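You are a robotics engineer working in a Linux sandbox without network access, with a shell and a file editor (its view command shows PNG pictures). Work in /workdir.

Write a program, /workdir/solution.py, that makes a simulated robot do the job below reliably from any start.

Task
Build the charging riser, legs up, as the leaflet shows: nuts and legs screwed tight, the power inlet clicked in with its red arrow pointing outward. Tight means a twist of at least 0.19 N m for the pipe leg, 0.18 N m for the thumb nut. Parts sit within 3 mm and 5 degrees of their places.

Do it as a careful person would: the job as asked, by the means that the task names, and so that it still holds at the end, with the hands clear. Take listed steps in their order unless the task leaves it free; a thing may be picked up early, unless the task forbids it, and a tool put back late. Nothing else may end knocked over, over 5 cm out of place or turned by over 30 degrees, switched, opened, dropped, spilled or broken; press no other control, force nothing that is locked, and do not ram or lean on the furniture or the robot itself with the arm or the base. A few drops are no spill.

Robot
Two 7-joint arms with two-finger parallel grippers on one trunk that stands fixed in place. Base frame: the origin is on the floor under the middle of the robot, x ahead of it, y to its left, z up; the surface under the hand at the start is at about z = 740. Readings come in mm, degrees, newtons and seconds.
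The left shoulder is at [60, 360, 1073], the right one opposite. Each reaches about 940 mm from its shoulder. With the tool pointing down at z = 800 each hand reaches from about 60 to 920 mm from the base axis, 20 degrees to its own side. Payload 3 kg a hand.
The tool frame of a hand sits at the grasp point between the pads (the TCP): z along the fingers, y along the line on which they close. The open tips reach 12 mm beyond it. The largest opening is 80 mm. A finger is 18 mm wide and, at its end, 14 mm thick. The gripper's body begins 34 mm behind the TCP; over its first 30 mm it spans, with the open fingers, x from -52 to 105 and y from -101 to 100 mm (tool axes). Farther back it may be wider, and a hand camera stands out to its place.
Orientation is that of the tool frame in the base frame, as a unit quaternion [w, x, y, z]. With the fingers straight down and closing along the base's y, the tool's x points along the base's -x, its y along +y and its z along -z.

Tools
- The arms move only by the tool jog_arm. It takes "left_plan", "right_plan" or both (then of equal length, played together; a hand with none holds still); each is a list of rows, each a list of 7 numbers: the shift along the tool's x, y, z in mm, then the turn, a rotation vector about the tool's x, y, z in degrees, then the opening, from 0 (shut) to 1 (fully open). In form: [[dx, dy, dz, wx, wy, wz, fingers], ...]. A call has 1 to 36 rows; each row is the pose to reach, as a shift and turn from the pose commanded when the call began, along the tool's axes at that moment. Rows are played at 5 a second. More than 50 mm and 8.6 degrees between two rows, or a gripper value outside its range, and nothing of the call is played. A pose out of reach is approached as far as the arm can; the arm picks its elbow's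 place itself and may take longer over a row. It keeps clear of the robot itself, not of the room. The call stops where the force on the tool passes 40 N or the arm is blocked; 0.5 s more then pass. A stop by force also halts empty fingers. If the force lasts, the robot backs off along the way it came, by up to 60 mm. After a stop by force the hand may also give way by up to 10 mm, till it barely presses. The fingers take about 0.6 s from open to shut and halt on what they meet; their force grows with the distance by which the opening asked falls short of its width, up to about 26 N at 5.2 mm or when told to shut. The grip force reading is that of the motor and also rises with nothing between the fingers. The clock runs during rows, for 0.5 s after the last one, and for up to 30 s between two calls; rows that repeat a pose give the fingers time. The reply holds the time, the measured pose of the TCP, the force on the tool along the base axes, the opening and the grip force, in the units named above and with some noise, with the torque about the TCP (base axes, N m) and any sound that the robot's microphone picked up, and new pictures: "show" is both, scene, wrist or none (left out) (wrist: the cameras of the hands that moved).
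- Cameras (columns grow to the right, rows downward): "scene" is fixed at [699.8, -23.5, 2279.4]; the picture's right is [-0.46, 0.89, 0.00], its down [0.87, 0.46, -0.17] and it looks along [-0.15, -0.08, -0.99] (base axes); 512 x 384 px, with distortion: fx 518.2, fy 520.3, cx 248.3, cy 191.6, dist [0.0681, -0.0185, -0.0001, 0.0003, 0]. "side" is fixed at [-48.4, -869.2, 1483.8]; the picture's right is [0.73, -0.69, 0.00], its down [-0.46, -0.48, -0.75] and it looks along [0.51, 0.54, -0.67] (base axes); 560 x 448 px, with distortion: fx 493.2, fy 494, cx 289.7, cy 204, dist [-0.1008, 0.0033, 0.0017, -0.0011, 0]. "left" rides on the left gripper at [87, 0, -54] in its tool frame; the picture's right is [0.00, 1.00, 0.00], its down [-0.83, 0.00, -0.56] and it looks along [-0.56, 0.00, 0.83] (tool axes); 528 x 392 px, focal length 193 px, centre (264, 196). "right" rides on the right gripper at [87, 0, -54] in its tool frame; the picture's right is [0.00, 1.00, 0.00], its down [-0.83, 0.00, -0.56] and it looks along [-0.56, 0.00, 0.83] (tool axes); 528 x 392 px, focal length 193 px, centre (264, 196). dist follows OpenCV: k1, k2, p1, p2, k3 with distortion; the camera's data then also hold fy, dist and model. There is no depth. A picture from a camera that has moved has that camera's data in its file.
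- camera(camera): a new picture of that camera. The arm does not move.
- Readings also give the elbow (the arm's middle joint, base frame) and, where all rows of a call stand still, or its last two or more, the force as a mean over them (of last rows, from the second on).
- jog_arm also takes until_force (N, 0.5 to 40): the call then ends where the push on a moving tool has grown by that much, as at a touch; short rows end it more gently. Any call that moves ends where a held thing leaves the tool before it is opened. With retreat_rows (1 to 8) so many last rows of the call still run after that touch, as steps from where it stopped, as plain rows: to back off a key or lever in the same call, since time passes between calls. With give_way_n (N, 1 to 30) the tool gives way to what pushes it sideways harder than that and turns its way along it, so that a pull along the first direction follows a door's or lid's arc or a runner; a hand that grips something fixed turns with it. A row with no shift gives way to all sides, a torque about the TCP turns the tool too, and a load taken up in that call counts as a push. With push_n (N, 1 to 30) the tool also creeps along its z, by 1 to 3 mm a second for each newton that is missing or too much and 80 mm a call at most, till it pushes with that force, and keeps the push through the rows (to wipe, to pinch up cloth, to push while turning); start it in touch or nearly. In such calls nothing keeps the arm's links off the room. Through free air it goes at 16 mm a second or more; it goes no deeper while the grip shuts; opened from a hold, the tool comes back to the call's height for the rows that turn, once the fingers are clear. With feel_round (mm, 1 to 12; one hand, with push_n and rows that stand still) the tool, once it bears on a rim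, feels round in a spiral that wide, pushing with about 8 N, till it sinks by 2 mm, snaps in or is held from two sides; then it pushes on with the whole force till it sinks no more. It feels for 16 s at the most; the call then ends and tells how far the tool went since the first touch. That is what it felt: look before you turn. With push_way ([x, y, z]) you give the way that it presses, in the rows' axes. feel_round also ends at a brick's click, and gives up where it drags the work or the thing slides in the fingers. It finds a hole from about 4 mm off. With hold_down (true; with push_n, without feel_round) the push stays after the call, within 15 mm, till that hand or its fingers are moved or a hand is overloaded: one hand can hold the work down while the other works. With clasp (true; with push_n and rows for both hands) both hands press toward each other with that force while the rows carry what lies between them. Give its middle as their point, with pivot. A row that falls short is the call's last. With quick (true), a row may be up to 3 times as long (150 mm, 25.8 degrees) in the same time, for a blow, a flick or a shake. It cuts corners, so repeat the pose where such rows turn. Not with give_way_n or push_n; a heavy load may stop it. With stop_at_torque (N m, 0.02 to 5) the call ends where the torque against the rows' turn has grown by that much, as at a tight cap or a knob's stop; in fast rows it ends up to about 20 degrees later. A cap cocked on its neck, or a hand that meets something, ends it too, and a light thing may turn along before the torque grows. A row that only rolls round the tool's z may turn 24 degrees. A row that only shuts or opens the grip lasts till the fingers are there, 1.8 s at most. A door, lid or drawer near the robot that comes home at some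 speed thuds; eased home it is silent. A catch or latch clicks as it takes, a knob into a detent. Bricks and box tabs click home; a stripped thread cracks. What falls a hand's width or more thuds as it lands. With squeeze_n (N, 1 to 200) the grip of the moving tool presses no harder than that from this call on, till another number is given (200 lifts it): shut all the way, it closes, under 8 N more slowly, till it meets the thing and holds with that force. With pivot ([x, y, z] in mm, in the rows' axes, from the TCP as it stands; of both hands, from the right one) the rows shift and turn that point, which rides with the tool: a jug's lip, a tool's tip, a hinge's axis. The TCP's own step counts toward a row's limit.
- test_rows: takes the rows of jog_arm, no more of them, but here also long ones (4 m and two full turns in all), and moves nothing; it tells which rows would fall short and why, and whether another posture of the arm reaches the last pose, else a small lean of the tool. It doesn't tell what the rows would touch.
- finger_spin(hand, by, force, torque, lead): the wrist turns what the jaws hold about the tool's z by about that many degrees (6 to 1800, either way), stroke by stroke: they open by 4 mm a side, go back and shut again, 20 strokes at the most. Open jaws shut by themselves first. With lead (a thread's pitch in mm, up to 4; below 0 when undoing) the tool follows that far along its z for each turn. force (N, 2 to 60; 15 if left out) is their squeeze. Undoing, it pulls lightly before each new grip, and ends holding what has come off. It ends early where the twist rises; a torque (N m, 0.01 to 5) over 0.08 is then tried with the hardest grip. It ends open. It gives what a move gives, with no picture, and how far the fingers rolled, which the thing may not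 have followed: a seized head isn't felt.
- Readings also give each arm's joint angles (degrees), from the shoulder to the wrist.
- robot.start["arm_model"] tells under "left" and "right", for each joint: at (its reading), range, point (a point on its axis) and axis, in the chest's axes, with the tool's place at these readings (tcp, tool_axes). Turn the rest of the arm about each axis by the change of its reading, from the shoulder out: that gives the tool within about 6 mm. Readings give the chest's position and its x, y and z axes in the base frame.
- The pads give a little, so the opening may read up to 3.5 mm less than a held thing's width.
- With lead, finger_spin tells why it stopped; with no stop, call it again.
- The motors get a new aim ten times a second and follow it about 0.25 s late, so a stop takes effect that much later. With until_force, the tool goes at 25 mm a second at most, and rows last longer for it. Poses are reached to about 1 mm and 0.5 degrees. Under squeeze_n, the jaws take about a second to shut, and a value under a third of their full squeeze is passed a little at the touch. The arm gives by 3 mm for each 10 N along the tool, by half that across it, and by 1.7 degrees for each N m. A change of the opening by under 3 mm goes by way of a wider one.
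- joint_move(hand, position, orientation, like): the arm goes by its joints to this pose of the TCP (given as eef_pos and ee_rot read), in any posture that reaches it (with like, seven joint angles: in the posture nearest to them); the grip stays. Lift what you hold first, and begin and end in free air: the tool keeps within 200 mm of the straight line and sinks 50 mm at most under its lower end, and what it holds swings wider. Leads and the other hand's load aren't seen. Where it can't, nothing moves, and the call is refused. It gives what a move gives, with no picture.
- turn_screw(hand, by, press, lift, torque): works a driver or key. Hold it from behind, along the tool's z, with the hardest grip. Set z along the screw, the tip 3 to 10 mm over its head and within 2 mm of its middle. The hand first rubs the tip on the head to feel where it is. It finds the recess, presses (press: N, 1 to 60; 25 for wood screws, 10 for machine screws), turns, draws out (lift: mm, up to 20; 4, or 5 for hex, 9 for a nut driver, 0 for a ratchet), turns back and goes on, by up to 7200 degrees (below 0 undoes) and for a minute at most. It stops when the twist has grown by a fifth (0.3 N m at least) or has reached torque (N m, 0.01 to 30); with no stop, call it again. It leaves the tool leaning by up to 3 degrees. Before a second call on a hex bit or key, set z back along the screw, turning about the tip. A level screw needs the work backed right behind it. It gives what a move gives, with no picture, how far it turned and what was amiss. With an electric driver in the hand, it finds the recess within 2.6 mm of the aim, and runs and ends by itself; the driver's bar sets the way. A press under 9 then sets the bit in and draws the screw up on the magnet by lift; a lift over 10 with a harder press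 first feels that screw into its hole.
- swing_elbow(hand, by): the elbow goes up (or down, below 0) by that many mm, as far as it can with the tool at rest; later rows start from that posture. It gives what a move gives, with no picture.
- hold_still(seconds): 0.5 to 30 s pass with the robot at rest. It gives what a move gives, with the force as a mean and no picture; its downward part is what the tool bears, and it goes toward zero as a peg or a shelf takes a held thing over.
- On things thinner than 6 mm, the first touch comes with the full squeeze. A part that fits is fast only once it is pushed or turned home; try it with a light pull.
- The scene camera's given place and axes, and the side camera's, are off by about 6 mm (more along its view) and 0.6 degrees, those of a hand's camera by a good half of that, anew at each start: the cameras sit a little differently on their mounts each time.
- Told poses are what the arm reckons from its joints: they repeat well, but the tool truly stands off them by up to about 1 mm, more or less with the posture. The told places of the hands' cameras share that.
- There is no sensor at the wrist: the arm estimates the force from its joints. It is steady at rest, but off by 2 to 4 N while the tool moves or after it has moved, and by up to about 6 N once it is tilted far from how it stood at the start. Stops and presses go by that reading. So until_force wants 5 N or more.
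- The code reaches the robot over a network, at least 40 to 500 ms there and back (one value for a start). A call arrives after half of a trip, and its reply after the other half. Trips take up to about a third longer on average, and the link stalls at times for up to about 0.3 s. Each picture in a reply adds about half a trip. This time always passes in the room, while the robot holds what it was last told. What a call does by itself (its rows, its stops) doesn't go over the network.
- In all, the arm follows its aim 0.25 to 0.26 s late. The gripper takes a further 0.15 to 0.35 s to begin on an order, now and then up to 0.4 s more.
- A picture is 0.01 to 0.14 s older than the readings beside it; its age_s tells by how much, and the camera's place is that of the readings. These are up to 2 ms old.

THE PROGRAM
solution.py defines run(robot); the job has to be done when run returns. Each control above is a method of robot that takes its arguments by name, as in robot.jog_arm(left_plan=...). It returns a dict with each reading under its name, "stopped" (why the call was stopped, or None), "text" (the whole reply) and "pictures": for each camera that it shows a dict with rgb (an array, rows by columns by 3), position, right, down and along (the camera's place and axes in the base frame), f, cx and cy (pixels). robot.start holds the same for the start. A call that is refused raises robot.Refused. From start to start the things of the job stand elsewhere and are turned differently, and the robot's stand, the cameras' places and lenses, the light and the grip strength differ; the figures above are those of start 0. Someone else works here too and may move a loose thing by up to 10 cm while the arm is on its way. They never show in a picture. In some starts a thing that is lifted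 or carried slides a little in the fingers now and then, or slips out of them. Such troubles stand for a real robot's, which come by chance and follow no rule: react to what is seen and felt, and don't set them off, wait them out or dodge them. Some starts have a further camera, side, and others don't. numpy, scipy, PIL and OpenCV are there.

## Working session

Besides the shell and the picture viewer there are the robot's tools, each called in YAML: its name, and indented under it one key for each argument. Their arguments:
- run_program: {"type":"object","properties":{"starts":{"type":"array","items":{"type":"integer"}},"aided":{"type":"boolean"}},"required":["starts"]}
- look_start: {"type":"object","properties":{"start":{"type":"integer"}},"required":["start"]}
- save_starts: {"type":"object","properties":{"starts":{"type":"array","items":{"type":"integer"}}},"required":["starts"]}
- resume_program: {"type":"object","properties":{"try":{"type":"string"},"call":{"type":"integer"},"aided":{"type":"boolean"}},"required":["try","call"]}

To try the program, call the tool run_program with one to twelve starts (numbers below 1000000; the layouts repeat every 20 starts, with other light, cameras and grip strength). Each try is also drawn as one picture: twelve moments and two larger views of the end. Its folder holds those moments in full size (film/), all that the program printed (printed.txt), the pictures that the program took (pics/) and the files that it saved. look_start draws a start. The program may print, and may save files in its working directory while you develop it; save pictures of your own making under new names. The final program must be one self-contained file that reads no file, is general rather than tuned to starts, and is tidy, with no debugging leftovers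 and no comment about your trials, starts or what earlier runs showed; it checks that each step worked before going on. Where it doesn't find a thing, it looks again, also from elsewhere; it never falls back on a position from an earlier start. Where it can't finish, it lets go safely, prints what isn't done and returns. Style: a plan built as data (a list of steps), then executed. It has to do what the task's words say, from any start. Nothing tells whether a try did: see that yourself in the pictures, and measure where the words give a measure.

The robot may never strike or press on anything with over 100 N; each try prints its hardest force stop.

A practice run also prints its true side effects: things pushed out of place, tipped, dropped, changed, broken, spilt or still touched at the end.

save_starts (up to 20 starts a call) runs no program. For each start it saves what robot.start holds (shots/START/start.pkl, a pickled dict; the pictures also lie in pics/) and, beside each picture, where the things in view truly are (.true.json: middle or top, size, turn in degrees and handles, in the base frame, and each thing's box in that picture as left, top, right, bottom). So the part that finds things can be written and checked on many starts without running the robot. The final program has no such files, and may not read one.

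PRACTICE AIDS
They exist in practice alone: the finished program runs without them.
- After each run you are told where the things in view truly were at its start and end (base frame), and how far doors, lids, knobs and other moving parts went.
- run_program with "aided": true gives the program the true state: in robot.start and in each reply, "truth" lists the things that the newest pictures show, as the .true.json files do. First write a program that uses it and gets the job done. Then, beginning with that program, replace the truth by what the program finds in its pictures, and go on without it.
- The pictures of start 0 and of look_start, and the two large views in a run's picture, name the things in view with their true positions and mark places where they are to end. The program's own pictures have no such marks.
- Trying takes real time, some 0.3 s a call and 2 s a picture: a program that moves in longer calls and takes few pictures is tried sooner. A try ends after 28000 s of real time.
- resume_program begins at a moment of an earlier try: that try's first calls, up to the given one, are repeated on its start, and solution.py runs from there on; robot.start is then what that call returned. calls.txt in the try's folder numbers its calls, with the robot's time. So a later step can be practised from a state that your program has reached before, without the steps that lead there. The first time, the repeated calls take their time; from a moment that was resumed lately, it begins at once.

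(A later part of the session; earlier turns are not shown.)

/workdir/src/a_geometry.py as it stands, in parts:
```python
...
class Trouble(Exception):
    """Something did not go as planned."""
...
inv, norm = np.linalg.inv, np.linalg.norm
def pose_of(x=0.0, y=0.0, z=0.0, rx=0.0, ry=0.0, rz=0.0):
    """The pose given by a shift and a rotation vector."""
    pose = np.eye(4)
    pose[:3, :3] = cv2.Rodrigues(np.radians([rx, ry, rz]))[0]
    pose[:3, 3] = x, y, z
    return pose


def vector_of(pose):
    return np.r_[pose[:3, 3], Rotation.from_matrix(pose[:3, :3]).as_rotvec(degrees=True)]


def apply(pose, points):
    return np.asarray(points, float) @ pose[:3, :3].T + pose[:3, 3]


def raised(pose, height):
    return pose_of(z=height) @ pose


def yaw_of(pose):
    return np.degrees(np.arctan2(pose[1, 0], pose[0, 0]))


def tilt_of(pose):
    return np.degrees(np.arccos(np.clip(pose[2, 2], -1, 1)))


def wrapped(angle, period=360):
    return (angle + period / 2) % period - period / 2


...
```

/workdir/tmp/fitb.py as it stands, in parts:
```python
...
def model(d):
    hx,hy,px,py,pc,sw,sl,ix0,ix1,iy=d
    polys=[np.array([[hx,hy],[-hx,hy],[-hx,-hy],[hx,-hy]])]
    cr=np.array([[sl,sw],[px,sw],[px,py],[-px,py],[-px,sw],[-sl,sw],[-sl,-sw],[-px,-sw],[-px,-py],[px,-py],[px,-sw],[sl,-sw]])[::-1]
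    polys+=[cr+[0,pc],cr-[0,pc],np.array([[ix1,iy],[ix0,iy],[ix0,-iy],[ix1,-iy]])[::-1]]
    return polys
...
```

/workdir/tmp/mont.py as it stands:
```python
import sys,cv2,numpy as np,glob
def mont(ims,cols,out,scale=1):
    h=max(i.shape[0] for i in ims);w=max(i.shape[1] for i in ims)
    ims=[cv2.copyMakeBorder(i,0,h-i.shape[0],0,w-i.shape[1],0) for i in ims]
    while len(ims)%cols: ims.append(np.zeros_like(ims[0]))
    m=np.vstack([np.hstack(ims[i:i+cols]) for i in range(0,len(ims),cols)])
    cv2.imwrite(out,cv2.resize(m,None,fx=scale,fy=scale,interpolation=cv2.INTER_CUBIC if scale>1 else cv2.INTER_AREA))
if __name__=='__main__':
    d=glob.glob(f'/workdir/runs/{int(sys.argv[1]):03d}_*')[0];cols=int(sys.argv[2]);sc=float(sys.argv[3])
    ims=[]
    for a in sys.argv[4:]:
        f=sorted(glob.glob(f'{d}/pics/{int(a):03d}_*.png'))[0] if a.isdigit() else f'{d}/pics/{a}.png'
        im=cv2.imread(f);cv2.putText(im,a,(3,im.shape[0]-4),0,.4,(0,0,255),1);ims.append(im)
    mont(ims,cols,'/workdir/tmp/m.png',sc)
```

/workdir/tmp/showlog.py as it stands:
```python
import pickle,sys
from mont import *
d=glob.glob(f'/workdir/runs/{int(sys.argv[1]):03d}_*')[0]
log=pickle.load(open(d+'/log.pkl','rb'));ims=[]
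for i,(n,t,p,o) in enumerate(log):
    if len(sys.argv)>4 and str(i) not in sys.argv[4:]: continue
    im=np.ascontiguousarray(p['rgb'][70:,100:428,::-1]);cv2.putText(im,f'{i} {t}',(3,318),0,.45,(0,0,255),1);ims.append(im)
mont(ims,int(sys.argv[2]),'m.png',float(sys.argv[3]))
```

```bash
cd /workdir; f=runs/005_start0/printed.txt; sed 's/ left t//; s/the commanded pose now lies on.*got//; s/left hand out of reach, approached as far as the arm can/OOR/; s/(1 is at the shoulder)//' $f | head -48 | cut -c1-520; cd tmp; python3 showlog.py 5 6 .9
```

```text
grip jm 3 right t 178.2 p [ 450.4 -449.1  999.7] err [0. 0. 0.] [0. 0. 0.] F [0.4, 1.3, -0.9] T [-0.16, -0.05, 0.01] o 69.8 0.0 j [-20 -20   7 151   3  49 -15] 
 181.8 p [441.1 394.2 929.4] err [-0.2 -0.2 -0.6] [ 0.26  0.23 -0.  ] F [0.4, -1.4, 0.2] T [0.16, -0.18, 0.16] o 49.9 0.0 j  
 183.7 p [440.7 394.4 798.9] err [-0.05  0.15  0.3 ] [ 0.16 -0.01 -0.16] F [0.5, -2.1, 0.4] T [0.16, -0.21, 0.19] o 49.9 0.0 j  
 185.9 p [440.6 393.8 753.5] err [-0.15 -0.45 -0.1 ] [ 0.16 -0.01 -0.16] F [-0.8, -1.4, 0.7] T [-0.01, -0.31, 0.03] o 49.9 0.0 j  
 fix 187.0 p [440.9 395.2 753.5] err [ 0.   0.5 -0.2] [ 0.16 -0.01 -0.16] F [-0.3, -1.3, -0.8] T [-0.11, -0.28, 0.06] o 49.9 0.0 j  
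    left [ 0.15  0.95 -0.1 ]
grip nut 188.6 p [440.9 395.2 753.3] err [ 0.   0.5 -0.4] [ 0.16 -0.01 -0.16] F [0.7, -0.4, -1.3] T [-0.2, -0.19, 0.11] o 26.9 25.3 j [  17   23  -13  153   43    7 -134] 
 191.1 p [440.9 394.7 929.5] err [ 0.   0.  -0.5] [ 0.25  0.07 -0.  ] F [-1.5, 0.3, -1.2] T [-0.06, -0.38, -0.18] o 26.9 26.0 j  
 195.1 p [535.4 -49.2 928.8] err [ 0.44  0.88 -0.77] [ 0.08 -0.09 -0.16] F [-0.6, -1.0, -2.4] T [0.11, -0.32, 0.07] o 26.5 26.2 j  
 197.7 p [534.5 -49.8 806.5] err [ 0.09  0.43 -0.07] [ 0.08 -0.09 -0.16] F [-2.3, -0.4, -2.2] T [-0.05, -0.51, -0.07] o 26.5 26.1 j  
insert 200.0 p [534.8 -49.6 797.6] err [0.39 0.63 9.  ] [ 0.16 -0.01 -0.16] F [-0.9, -1.6, -0.5] T [0.11, -0.42, -0.04] o 26.5 26.1 j  ["stopped in row 4 (left hand): the force on the tool changed by as much as was asked; "]
spin {'by': 1800, 'lead': 1, 'torque': 0.25, 'force': 15} 141s 266.4 p [534.4 -50.7 797.3] err [-0.4 -1.1 -0.3] [   0.98    0.67 -170.43] F [1.2, -0.8, 0.3] T [0.06, -0.16, 0.13] o 41.7 0.0 j  ['fingers rolled: 1070.0', 'strokes: 7']
spin {'by': 1800, 'lead': 1, 'torque': 0.25, 'force': 15} 137s 330.4 p [534.1 -50.1 799.1] err [-0.3  0.6  1.8] [-0.39 -0.25 -0.81] F [-0.3, -0.9, -0.5] T [-0.18, -0.13, 0.08] o 41.7 0.2 j  ['fingers rolled: 900.0', 'strokes: 6']
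spin {'by': 1800, 'lead': 1, 'torque': 0.25, 'force': 15} 107s 387.0 p [533.8 -49.9 799.9] err [-0.3  0.2  0.8] [-0.77  0.06 25.39] F [0.3, -1.1, -0.4] T [0.14, -0.01, 0.16] o 41.3 0.1 j  ['fingers rolled: 330.0', 'strokes: 7', 'stopped: the twist at the wrist rose to the torque asked for']
 388.3 p [533.9 -50.2 849.8] err [ 0.1 -0.3 -0.2] [ 0.1  -0.06  0.  ] F [0.3, -3.5, 1.7] T [0.37, -0.02, 0.04] o 41.3 0.0 j  
 389.9 p [533.9 -49.9 859.8] err [ 0.   0.3 -0.2] [-0.1   0.06 -0.  ] F [-1.6, -3.2, -0.6] T [0.27, -0.28, 0.13] o 41.3 0.0 j  
 392.5 p [462.8 -11.5 860.6] err [ 88.8 -46.8   0.6] [-0.97  0.05 68.1 ] F [-1.2, -1.7, -1.9] T [0.07, -0.35, 0.13] o 57.3 0.2 j  ['OOR: row 8 (row 8: joint 7 at its end ; short by 9.0 mm and 6.0 degrees)']
 394.0 p [462.7 -12.  806.3] err [ 89.25 -47.15   0.7 ] [-0.85  0.04 68.26] F [0.5, -2.2, -1.1] T [0.13, -0.12, 0.23] o 57.3 0.2 j  
 396.2 p [464.1 -13.5 782.6] err [ 90.65 -48.65  22.  ] [-2.1  -0.62 68.51] F [-2.7, -2.0, 1.5] T [0.14, -0.38, 0.04] o 57.3 0.0 j  ['stops so far: 1, the hardest at 53 N', 'stopped in row 4 (left hand): the force on the tool passed its limit at 53 N (the readings are from after the stop); the commanded pose is now the measured one']
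 fix 397.5 p [437.8   0.8 781.9] err [ 64.35 -34.35  21.3 ] [-0.6  -1.44  0.07] F [0.3, -2.1, 1.5] T [-0.11, -0.25, 0.09] o 57.3 0.4 j  ['stops so far: 2, the hardest at 53 N', 'stopped in row 3 (left hand): the force on the tool passed its limit at 40 N (the readings are from after the stop); the commanded pose is now the measured one']
    left [ 64.35 -34.35  21.3 ]
grip flange 399.4 p [436.8   0.6 783.7] err [-1.  -0.2  1.8] [ 0.03 -0.26 -0.15] F [-0.7, -2.7, 4.2] T [0.14, -0.16, 0.09] o 0.0 19.2 j [ -32   78   74  127  -93   69 -203] ['stops so far: 2, the hardest at 53 N']
 401.2 p [437.5   1.  860.1] err [-0.3  0.2  0.1] [-0.14 -0.22  0.  ] F [1.2, -0.3, -0.3] T [-0.26, 0.03, -0.05] o 0.0 19.0 j  ['stops so far: 2, the hardest at 53 N']
 402.3 p [440.5   2.2 860. ] err [-50.9  -30.73   0.43] [-3.6  -1.51 65.37] F [-1.0, 0.4, -2.2] T [-0.37, -0.19, 0.14] o 0.0 19.2 j  ['OOR: row 1 (row 1: joint 7 at its end ; short by 4.0 mm and 4.0 degrees)', 'stops so far: 2, the hardest at 53 N']
 403.6 p [442.1   0.6 821.7] err [-48.75 -32.18   1.13] [-3.35 -1.4  65.47] F [-0.4, -1.3, -0.6] T [0.17, -0.14, -0.07] o 0.0 19.5 j  ['stops so far: 2, the hardest at 53 N']
insert 406.6 p [443.4  -0.5 788.8] err [-47.45 -33.28   0.2 ] [-3.47 -1.39 65.47] F [-1.4, -1.1, 0.6] T [-0.02, -0.24, 0.08] o 0.0 19.2 j  ['stops so far: 2, the hardest at 53 N']
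open 408.5 p [443.4  -0.5 789. ] err [-47.45 -33.28   0.4 ] [-3.47 -1.39 65.47] F [-0.7, -1.6, -0.7] T [0.04, -0.22, 0.11] o 55.4 0.1 j  ['stops so far: 2, the hardest at 53 N']
 409.8 p [441.3   0.8 840.7] err [-49.55 -31.98   0.7 ] [-3.59 -1.39 65.47] F [-0.6, -2.1, 1.6] T [0.08, -0.05, -0.03] o 55.4 0.1 j  ['stops so far: 2, the hardest at 53 N']
 411.8 p [435.2   5.1 960.4] err [-55.65 -27.68   0.4 ] [-3.58 -1.27 65.47] F [0.3, -2.0, -2.0] T [0.0, -0.18, 0.01] o 55.4 0.0 j  ['stops so far: 2, the hardest at 53 N']
 413.4 p [432.9   6.7 960.2] err [-151.1 -255.     0.2] [ -4.51   1.92 154.91] F [-0.3, -2.8, 0.8] T [0.31, -0.45, -0.02] o 47.6 0.0 j  ['OOR: row 1 (row 1: joint 2, 7 at its end ; short by 18.0 mm and 7.0 degrees)', 'stops so far: 2, the hardest at 53 N']
 415.0 p [434.1   4.2 904.9] err [-149.35 -257.35    0.3 ] [ -4.51   1.92 154.91] F [-0.4, -1.6, -0.1] T [-0.08, -0.46, 0.03] o 47.6 0.0 j  ['stops so far: 2, the hardest at 53 N']
 417.6 p [440.3   4.3 860.5] err [-143.15 -257.25    0.9 ] [ -4.75   1.71 155.16] F [0.8, -1.9, 0.4] T [0.08, -0.24, 0.1] o 47.6 0.2 j  ['stops so far: 2, the hardest at 53 N']
 fix 420.1 p [ 198.4 -168.3  852.2] err [-528.2 -687.1   -6.5] [ -4.65   1.37 154.91] F [0.8, -2.9, 1.1] T [0.21, -0.05, 0.31] o 47.6 0.1 j  ['stops so far: 2, the hardest at 53 N']
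    left [-385.05 -429.85   -7.4 ]
grip leg 421.9 p [ 198.4 -168.   852.3] err [-528.2 -686.8   -6.4] [ -4.52   1.7  154.76] F [0.5, -2.2, 0.4] T [0.03, -0.04, 0.18] o 0.0 14.1 j [   1   78   84  123  -87   78 -178] ['stops so far: 2, the hardest at 53 N']
 424.1 p [ 193.8 -164.8  954.3] err [-532.8 -683.6   -5.7] [ -4.52   1.7  154.76] F [-3.2, -2.6, -0.9] T [0.14, -0.63, 0.09] o 0.0 14.0 j  ['stops so far: 2, the hardest at 53 N']
 427.0 p [429.1  24.9 959.4] err [-62.3   -8.03  -0.17] [ -4.41   1.81 155.17] F [1.1, -1.0, 1.2] T [-0.13, -0.13, 0.05] o 0.0 14.0 j  ['OOR: row 8 (row 8: joint 2, 7 at its end ; short by 6.0 mm and 0.0 degrees)', 'stops so far: 2, the hardest at 53 N']
 428.6 p [430.8  22.9 899.7] err [-60.05  -9.88   0.13] [ -4.56   1.25 155.68] F [-0.1, -2.0, 0.7] T [0.05, -0.1, 0.16] o 0.0 14.2 j  ['stops so far: 2, the hardest at 53 N']
insert 431.6 p [431.7  21.4 873.3] err [-59.15 -11.38   3.7 ] [ -4.56   1.25 155.68] F [-1.9, 0.5, -0.2] T [-0.12, -0.27, 0.2] o 0.0 13.6 j  ['OOR: row 8 (row 8: joint 2, 7 at its end ; short by 5.0 mm and 1.0 degrees)', 'stops so far: 2, the hardest at 53 N']
spin {'by': 1800, 'lead': 1.5, 'torque': 0.28, 'force': 15} 2s 434.6 p [431.7  21.4 873.4] err [-59.15 -11.38   3.8 ] [ -4.56   1.25 155.68] F [-2.1, 1.0, -0.7] T [-0.16, -0.24, 0.23] o 0.0 13.9 j  ['stops so far: 2, the hardest at 53 N', 'fingers rolled: 0.0', 'strokes: 0', 'stopped: the jaws are shut, and hold nothing']
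spin {'by': 1800, 'lead': 1.5, 'torque': 0.28, 'force': 15} 2s 437.5 p [431.7  21.4 873.4] err [0. 0. 0.] [0. 0. 0.] F [-2.6, 0.6, -0.6] T [-0.18, -0.28, 0.26] o 0.0 13.7 j  ['stops so far: 2, the hardest at 53 N', 'fingers rolled: 0.0', 'strokes: 0', 'stopped: the jaws are shut, and hold nothing']
 438.8 p [431.5  21.6 939.5] err [-0.2  0.2 -0.5] [ 0.01 -0.26  0.  ] F [0.6, -3.1, -0.9] T [0.15, -0.15, 0.11] o 0.0 13.5 j  ['stops so far: 2, the hardest at 53 N']
 440.4 p [431.   21.2 950.5] err [-0.5 -0.4  0.5] [-0.06  0.1  -0.  ] F [0.8, -0.1, 0.0] T [-0.15, -0.12, 0.08] o 0.0 14.2 j  ['stops so far: 2, the hardest at 53 N']
 442.1 p [431.   23.2 950.6] err [-180.6 -364.7    0.6] [ -4.67   1.14 155.27] F [-0.2, -1.9, 0.1] T [0.17, -0.31, 0.04] o 49.9 0.0 j  ['OOR: row 1 (row 1: joint 2, 7 at its end ; short by 19.0 mm and 7.0 degrees)', 'stops so far: 2, the hardest at 53 N']
 444.0 p [440.   19.4 812. ] err [-171.05 -368.35    1.4 ] [ -4.67   1.15 155.33] F [-0.8, -0.7, -0.3] T [0.03, -0.31, 0.03] o 49.9 0.1 j  ['stops so far: 2, the hardest at 53 N']
 446.0 p [441.8  18.5 782.4] err [-169.25 -369.25   16.8 ] [ -4.67   1.15 155.33] F [-0.4, -1.8, 1.9] T [-0.04, -0.43, 0.14] o 49.9 0.0 j  ['stops so far: 3, the hardest at 53 N', 'stopped in row 4 (left hand): the force on the tool passed its limit at 40 N (the readings are from after the stop); the commanded pose is now the measured one']
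 fix 447.1 p [446.7  31.  782.3] err [-164.35 -356.75   16.7 ] [-0.09 -0.06 -0.16] F [-1.1, 0.6, 3.5] T [-0.02, -0.38, 0.03] o 49.9 0.2 j  ['OOR: row 1 (row 1: joint 7 at its end ; short by 23.0 mm and 0.0 degrees)', 'stops so far: 3, the hardest at 53 N']
    left [-164.35 -356.75   16.7 ]
```

View /workdir/tmp/m.png

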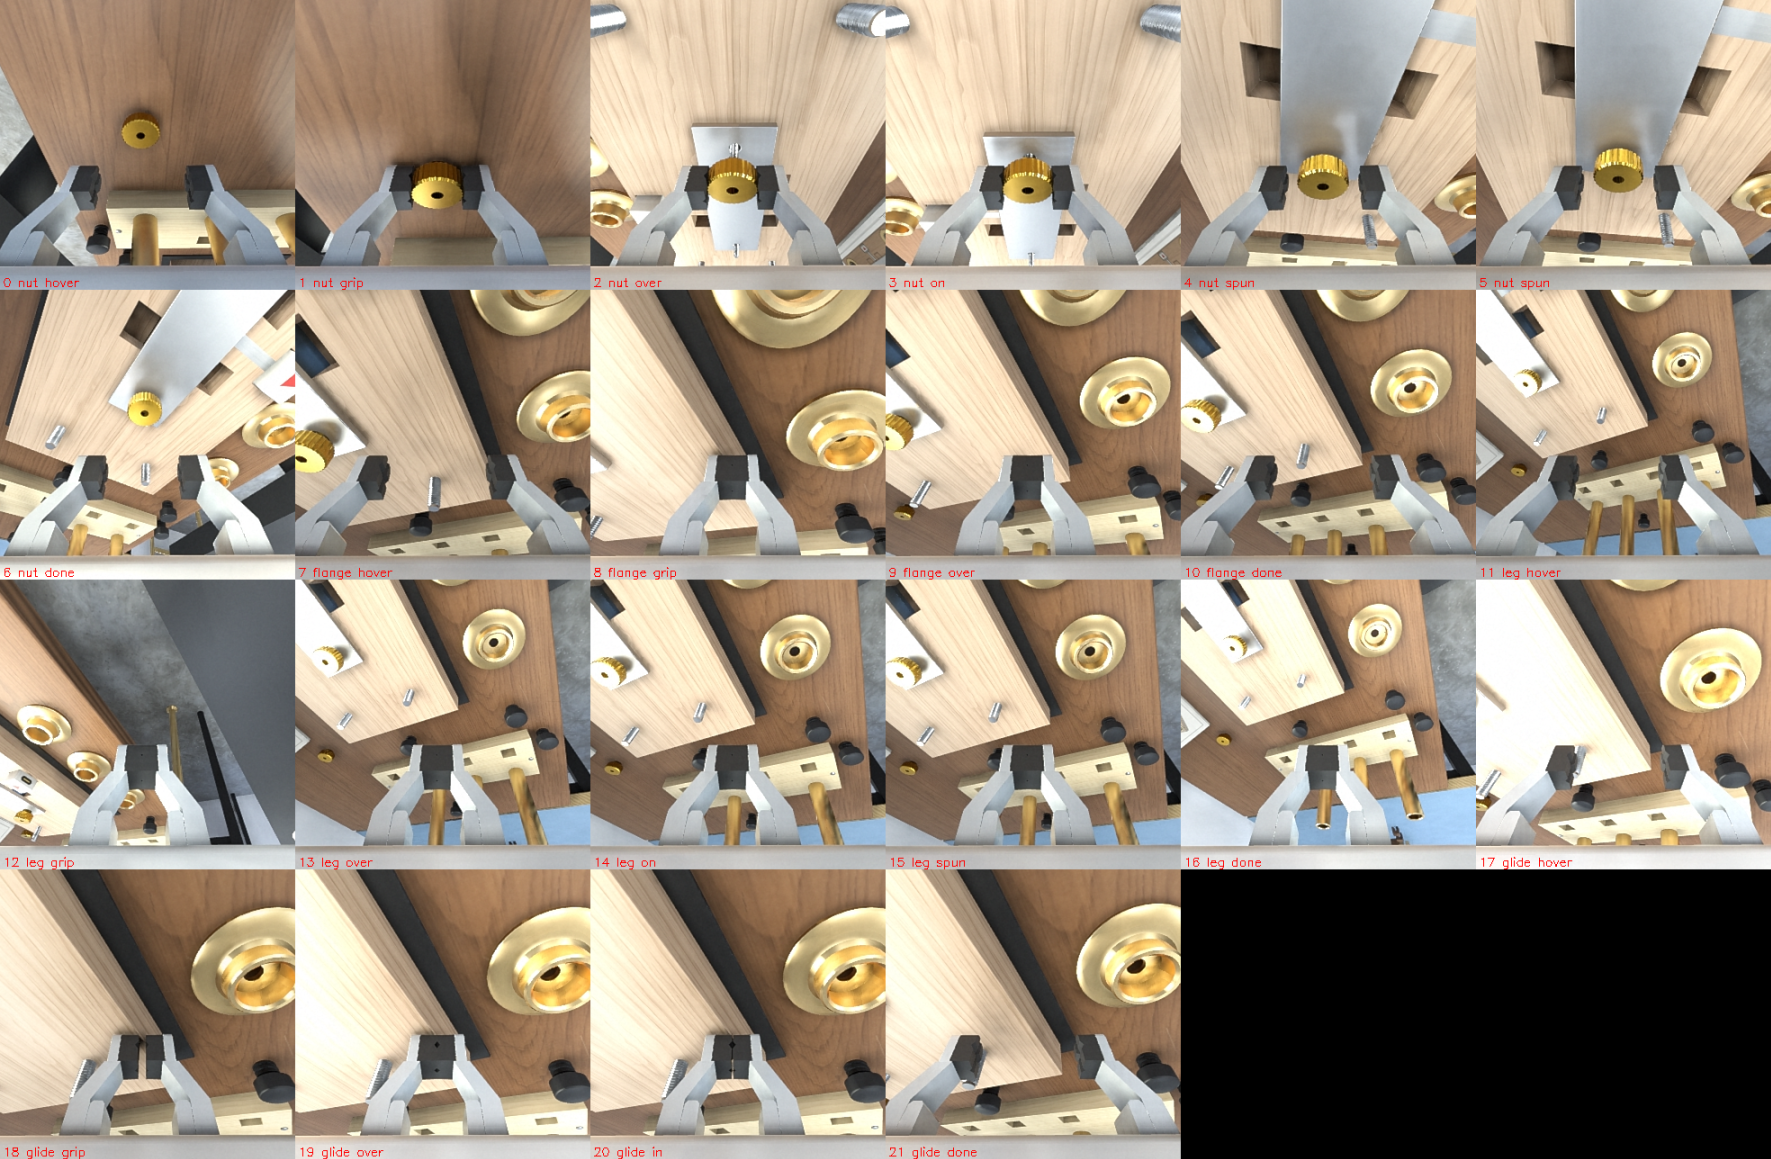

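```bash
cd /workdir; cat > src/d_arm.py <<'E'

# ---------------------------------------------------------------- arms

FINGERS_DOWN = pose_of(ry=180)
WRIST_MIDDLE, WRIST_SPAN = -45, 140     # the part of joint 7's range that plans may use
ROW_SHIFT, ROW_TURN, ROW_ROLL, MOST_ROWS = 45, 8.4, 23.5, 36


class Linkage:
    """The kinematics of one arm."""

    def __init__(self, model, chest):
        self.zero = np.array(model["at"])
        self.points = apply(chest, model["point"])
        self.axes = np.array([chest[:3, :3] @ axis / norm(axis) for axis in model["axis"]])
        turn = Rotation.from_matrix(np.transpose(model["tool_axes"])).as_rotvec(degrees=True)
        self.tool = chest @ pose_of(*model["tcp"], *turn)
        self.shoulder = self.points[0]
        self.roll_sign = np.sign(self.axes[6] @ self.tool[:3, 2])

    def forward(self, joints):
        """The tool's pose, and a point on each joint's axis with that axis."""
        motion, points, axes = np.eye(4), [], []
        for point, axis, angle in zip(self.points, self.axes, joints - self.zero):
            points.append(apply(motion, point))
            axes.append(motion[:3, :3] @ axis)
            turn = pose_of(0, 0, 0, *axis * angle)
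            turn[:3, 3] = point - apply(turn, point)
            motion = motion @ turn
        return motion @ self.tool, np.array(points), np.array(axes)

    def posture(self, pose):
        """The joint angles that reach the pose with the elbow up, or None."""
        bearing = np.degrees(np.arctan2(pose[1, 3] - self.shoulder[1], pose[0, 3] - self.shoulder[0]))
        joints = np.array([bearing * np.sign(self.axes[0, 2]), 20, 0, 125, 0, 35, 0])
        joints[6] = self.roll_sign * yaw_of(inv(self.forward(joints)[0]) @ pose)
        ease = np.array([1, 1, 0.2, 1, 1, 1, 1])
        for _ in range(25):
            tool, points, axes = self.forward(joints)
            error = np.r_[pose[:3, 3] - tool[:3, 3], 300 * np.radians(vector_of(pose @ inv(tool))[3:])]
            if norm(error) < 1:
                joints[6] = WRIST_MIDDLE + wrapped(joints[6] - WRIST_MIDDLE)
                return joints
            slope = np.c_[np.cross(axes, tool[:3, 3] - points), 300 * axes].T * ease
            step = np.degrees(ease * (slope.T @ np.linalg.solve(slope @ slope.T + 25 * np.eye(6), error)))
            joints += step / max(1, abs(step).max() / 30)
            joints[3] = max(joints[3], 50)
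        return None

    def bones(self, joints):
        """Balls (middles, radii) that cover the wrist and the forearm."""
        _, points, axes = self.forward(joints)
        wrist, elbow, inward = points[5], points[3], -np.sign(self.shoulder[1]) * axes[5]
        layout = np.array([(0, -10, 50), (0, 30, 50), (0, 75, 52), (0.15, 80, 42), (0.3, 75, 38), (0.45, 60, 42),
                           (0.6, 15, 62), (0.8, 0, 66)])
        return wrist + layout[:, :1] * (elbow - wrist) + layout[:, 1:2] * inward, layout[:, 2]


class Slipped(Trouble):
    """The part has left the fingers."""


class Arm:
    """One arm: its latest readings, the pose it was last told to hold, and its moves."""

    def __init__(self, robot, side):
        start = robot.start
        chest = pose_of(*start["chest position"])
        chest[:3, :3] = Rotation.from_matrix(np.transpose(start["chest axes"])).as_matrix()
        self.robot, self.side = robot, side
        self.linkage = Linkage(start["arm_model"][side], chest)
        self.load = None
        self.read(start)
        self.aim, self.aim_known, self.jaws = self.pose, True, self.opening

    def read(self, reply):
        w, x, y, z = reply[f"{self.side}_ee_rot"]
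        self.pose = pose_of(*reply[f"{self.side}_eef_pos"], *Rotation.from_quat([x, y, z, w]).as_rotvec(degrees=True))
        self.joints = np.array(reply[f"{self.side}_joint angles"])
        self.opening = reply[f"{self.side}_opening"]
        self.force = np.array(reply[f"{self.side}_force"])
        self.twist = -float(self.pose[:3, 2] @ reply[f"{self.side}_ft_torque"])

    def call(self, control, **arguments):
        reply = getattr(self.robot, control)(**arguments)
        self.read(reply)
        trace_call(self, control, arguments, reply)  #DEV
        return reply

    def play(self, poses, jaws=None, **options):
        """Plays one row for each pose, with the openings in mm. Raises at any stop that was not asked for."""
        jaws = np.broadcast_to(self.jaws if jaws is None else jaws, len(poses))
        rows = [[*vector_of(inv(self.aim) @ pose).round(3).tolist(), float(np.clip(opening / 80, 0, 1))]
                for pose, opening in zip(poses, jaws)]
        reply = self.call("jog_arm", **{f"{self.side}_plan": rows}, **options)
        text, was_known = reply["text"], self.aim_known
        self.jaws, self.aim_known = jaws[-1], "push_n" not in options
        astray = "out of reach" in text
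        self.aim = poses[-1] if was_known and self.aim_known and not (reply["stopped"] or astray) else self.pose
        if self.load and ("left the tool" in text or self.opening < 8):
            raise Slipped("a part slipped out of the fingers")
        if astray or "passed its limit" in text or "blocked" in text:
            raise Trouble(f"the {self.side} arm fell short: {reply['stopped'] or 'out of reach'}")
        return reply

    def follow(self, poses, jaws=None, **options):
        for first in range(0, len(poses), MOST_ROWS):
            reply = self.play(poses[first:first + MOST_ROWS], jaws, **options)
            if reply["stopped"]:
                break
        return reply

    def move(self, pose, jaws=None, stride=ROW_SHIFT, **options):
        return self.follow(line(self.aim, pose, stride), jaws, **options)

    def set_jaws(self, opening, **options):
        return self.play([self.aim], opening, **options)


def line(start, end, stride=ROW_SHIFT, roll=None):
    """Row poses from start to end. Of the rolls round the tool's z that lead there, the one nearest `roll` is taken."""
    across = np.cross(start[:3, 2], end[:3, 2])
    lean = across / max(norm(across), 1e-9) * np.degrees(np.arctan2(norm(across), start[:3, 2] @ end[:3, 2]))
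    spin = yaw_of(inv(pose_of(0, 0, 0, *lean) @ start) @ end)
    if roll is not None:
        spin = roll + wrapped(spin - roll)
    shift = end[:3, 3] - start[:3, 3]
    count = max(1, int(np.ceil(max(norm(shift) / stride, np.hypot(norm(lean), spin) / ROW_TURN))))
    poses = []
    for part in np.arange(1, count + 1) / count:
        poses.append(pose_of(0, 0, 0, *lean * part) @ start @ pose_of(rz=spin * part))
        poses[-1][:3, 3] = start[:3, 3] + shift * part
    return poses


def rolls(start, angle, stride=ROW_ROLL):
    """Row poses that only roll round the tool's z."""
    count = max(1, int(np.ceil(abs(angle) / stride)))
    return [start @ pose_of(rz=angle * k / count) for k in range(1, count + 1)]

E
cat > src/dev.py <<'E'

import pickle, time
np.set_printoptions(precision=2, suppress=True, linewidth=220)
LOG = []
TRACE = open("trace.txt", "w")
NCALL = [0]
def note(*a):
    print(*a); print("##", *a, file=TRACE, flush=True)
def trace_call(arm, control, arguments, reply):
    NCALL[0] += 1
    extra = [l.replace("the commanded pose now lies on the row's line, as far along as the tool got", "") for l in reply["text"].split("\n") if not l.startswith(("left_", "right_", "chest", "time_s", "left joints", "right joints", "stops so far"))]
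    args = {k: (len(v) if k.endswith("plan") else v) for k, v in arguments.items() if k not in ("position", "orientation", "like", "hand", "camera")}
    e = vector_of(arm.pose @ inv(FINGERS_DOWN))
    print(NCALL[0], reply["time_s"], arm.side[0], control[:6], " ".join(f"{k[-7:]}={v}" for k, v in args.items()), e[:3].round(1), "yaw %.1f tilt %.1f" % (yaw_of(arm.pose @ inv(FINGERS_DOWN)), 180 - tilt_of(arm.pose)), "F", arm.force, "tw %.2f" % arm.twist, "o", arm.opening, arm.joints.round().astype(int), *extra, file=TRACE, flush=True)
def save_log():
    pickle.dump(LOG, open("log.pkl", "wb"))

E
cat > src/exp3.py <<'E'
BL=pose_of(526.39-.55,-131.63-.15,769.57,rz=-6)
def T(x,y,z,yaw): return pose_of(x-.55,y-.15,z,rz=yaw)@FINGERS_DOWN
def TB(x,y,z,yaw): return BL@pose_of(x,y,z,rz=yaw)@FINGERS_DOWN
def shot(A,tag):
    r=A.call('camera',camera=A.side);LOG.append((A.side,tag,r['pictures'][A.side],A.opening));note(tag)
def go(A,P,jaws=None):
    q=A.linkage.posture(P);note('ik',q)
    A.follow(line(A.aim,P,roll=(q[6]-A.joints[6])*A.linkage.roll_sign),jaws)
def up(A,z,**k): return A.move(raised(A.aim,z-A.aim[2,3]),**k)
def pick(A,name,P,w,travel):
    up(A,max(travel,A.aim[2,3]));go(A,raised(P,travel-P[2,3]),w+20);A.move(raised(P,45));shot(A,name+' hover')
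    A.move(P,stride=15);A.set_jaws(0,squeeze_n=200);shot(A,name+' grip');A.load=name;up(A,travel)
def screw(A,pitch,w,n):
    A.load=None;total=0
    for k in range(n):
        s=A.linkage.roll_sign
        room=135-s*(A.joints[6]-WRIST_MIDDLE)
        a=raised(A.aim,-pitch*room/360);y0=A.pose
        ps=[A.aim,a]+rolls(a,room)
        r=A.play(ps,0,stop_at_torque=.3)
        turned=room+wrapped(yaw_of(inv(y0)@A.pose)-room+150)-150;total+=turned
        note('stroke',k,room,turned,total,A.twist)
        if r['stopped']:
            A.call('hold_still',seconds=1)
            for j in range(3):
                if s*(A.joints[6]-WRIST_MIDDLE)<130:
                    ps=rolls(A.aim,10,3);A.play(ps+[ps[-1]]*2)
        tw=A.twist
        back=-135-s*(A.joints[6]-WRIST_MIDDLE)
        A.set_jaws(w+8)
        if r['stopped'] and tw-A.twist>.25: break
        A.play(rolls(A.aim,back))
E
cat src/a_geometry.py src/dev.py src/d_arm.py src/exp3.py - > solution.py <<'E'
def run(robot):
  L,R=Arm(robot,'left'),Arm(robot,'right')
  try:
    for k in range(2):
      try: pick(L,'flange',T(*[(374,35.3),(372,-72)][k],739.6+21,-6),37,860);break
      except Slipped: L.load=None
    go(L,TB(-52,160,90,0));L.move(TB(-52,160,51,0));shot(L,'flange over')
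    up(L,769.6+19,stride=4,until_force=8);L.load=None
    L.set_jaws(55);up(L,840);shot(L,'flange done')
    pick(L,'leg',T(584,261.7,859.6,-6),27,940)
    go(L,TB(-52,160,170,50));L.move(TB(-52,160,130,50));shot(L,'leg over')
    up(L,869.6,stride=4,until_force=6);shot(L,'leg on')
    screw(L,1.5,27,18)
    up(L,940);shot(L,'leg done')
    pick(L,'glide',T(611.6,387.9,739.6+26,-96),30,950)
    go(L,TB(-52,160,180,-90));L.move(TB(-52,160,26+121+8,-90));shot(L,'glide over')
    up(L,769.6+121+6,stride=4,until_force=8)
    L.play([L.aim]*8,push_n=15)
    L.play([L.aim]*8,push_n=25);shot(L,'glide in');L.load=None
    L.set_jaws(55);up(L,960);shot(L,'glide done')
    go(L,T(480,150,1050,-96));go(R,T(500,-130,1000,0))
    L.move(pose_of(500,60,1040,rz=-90)@pose_of(ry=-45)@FINGERS_DOWN);shot(L,'hand')
    go(R,T(500,-130,1000,90));shot(L,'hand')
  finally: save_log()
E
```

```text
(no output)
```

run_program:
  starts: [0]
  aided: true

```text
start 0: the program crashed; ended at 5 s after 4 calls; force stops 0; side effects: none; picture: runs/006_start0/film.png
truly, at the start (base frame, mm): leg flange middle [374.0, 35.0, 750.0], turned -93.0 degrees; foot glide middle [388.0, 147.0, 754.0], turned 138.0 degrees; leg flange middle [372.0, -72.0, 750.0], turned -102.0 degrees; foot glide middle [360.0, 218.0, 754.0], turned -178.0 degrees; leg flange middle [365.0, -170.0, 750.0], turned -96.0 degrees; foot glide middle [569.0, 132.0, 754.0], turned 32.0 degrees; leg flange middle [426.0, -558.0, 750.0], turned 90.0 degrees; foot glide middle [611.0, 388.0, 754.0], turned 45.0 degrees; charging coil unit middle [332.0, -377.0, 747.0], turned 48.0 degrees; foam pad middle [735.0, -553.0, 744.0], turned -144.0 degrees; charging coil unit middle [351.0, -655.0,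 747.0], turned -153.0 degrees; foam pad middle [518.0, -631.0, 744.0], turned 137.0 degrees; cover plate middle [510.0, -435.0, 754.0], turned -6.0 degrees; pipe leg middle [429.0, 278.0, 817.0], turned -96.0 degrees; pipe leg middle [506.0, 270.0, 817.0], turned -96.0 degrees; pipe leg middle [584.0, 262.0, 817.0], turned -96.0 degrees
truly, at the end (base frame, mm): leg flange middle [374.0, 35.0, 750.0], turned -93.0 degrees; foot glide middle [388.0, 147.0, 754.0], turned 138.0 degrees; leg flange middle [372.0, -72.0, 750.0], turned -102.0 degrees; foot glide middle [360.0, 218.0, 754.0], turned -178.0 degrees; leg flange middle [365.0, -170.0, 750.0], turned -96.0 degrees; foot glide middle [569.0, 132.0, 754.0], turned 32.0 degrees; leg flange middle [426.0, -558.0, 750.0], turned 90.0 degrees; foot glide middle [611.0, 388.0, 754.0], turned 45.0 degrees; charging coil unit middle [332.0, -377.0, 747.0], turned 48.0 degrees; foam pad middle [735.0, -553.0, 744.0], turned -144.0 degrees; charging coil unit middle [351.0, -655.0, 747.0], turned -153.0 degrees; foam pad middle [518.0, -631.0, 744.0], turned 137.0 degrees; cover plate middle [510.0, -435.0, 754.0], turned -6.0 degrees; pipe leg middle [429.0, 278.0, 817.0], turned -96.0 degrees; pipe leg middle [506.0, 270.0, 817.0], turned -96.0 degrees; pipe leg middle [584.0, 262.0, 817.0], turned -96.0 degrees
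ik [ 46.     7.17   0.   146.91   0.01  25.92  39.98]
Traceback (most recent call last):
  File "solution.py", line 275, in run
    try: pick(L,'flange',T(*[(374,35.3),(372,-72)][k],739.6+21,-6),37,860);break
         ~~~~^^^^^^^^^^^^^^^^^^^^^^^^^^^^^^^^^^^^^^^^^^^^^^^^^^^^^^^^^^^^^
  File "solution.py", line 249, in pick
    up(A,max(travel,A.aim[2,3]));go(A,raised(P,travel-P[2,3]),w+20);A.move(raised(P,45));shot(A,name+' hover')
                                                                                         ~~~~^^^^^^^^^^^^^^^^^
  File "solution.py", line 243, in shot
    r=A.call('camera',camera=A.side);LOG.append((A.side,tag,r['pictures'][A.side],A.opening));note(tag)
  File "solution.py", line 184, in call
    self.read(reply)
    ~~~~~~~~~^^^^^^^
  File "solution.py", line 175, in read
    w, x, y, z = reply[f"{self.side}_ee_rot"]
                 ~~~~~^^^^^^^^^^^^^^^^^^^^^^^
KeyError: 'left_ee_rot'
```

```bash
cd /workdir; cat runs/006_start0/trace.txt | sed 's/  */ /g; s/\[ /[/g; s/ l jog_ar//' | cut -c1-260
```

```text
1 1.4 ft_plan=1 [479.7 73.3 1045.6] yaw 0.1 tilt 0.0 F [0.4 0.1 -0.3] tw 0.04 o 80.0 [30 -5 4 128 0 57 34]
## ik [46. 7.17 0. 146.91 0.01 25.92 39.98]
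2 3.3 ft_plan=5 [372.8 35.3 859.7] yaw -5.8 tilt 0.1 F [-1.4 -1.8 0.2] tw -0.04 o 56.9 [35 7 10 147 -3 26 42]
3 4.6 ft_plan=2 [373.2 35.2 805.3] yaw -5.8 tilt 0.3 F [0.3 -1. -1.3] tw 0.13 o 56.9 [36 17 8 146 -7 18 45]
```

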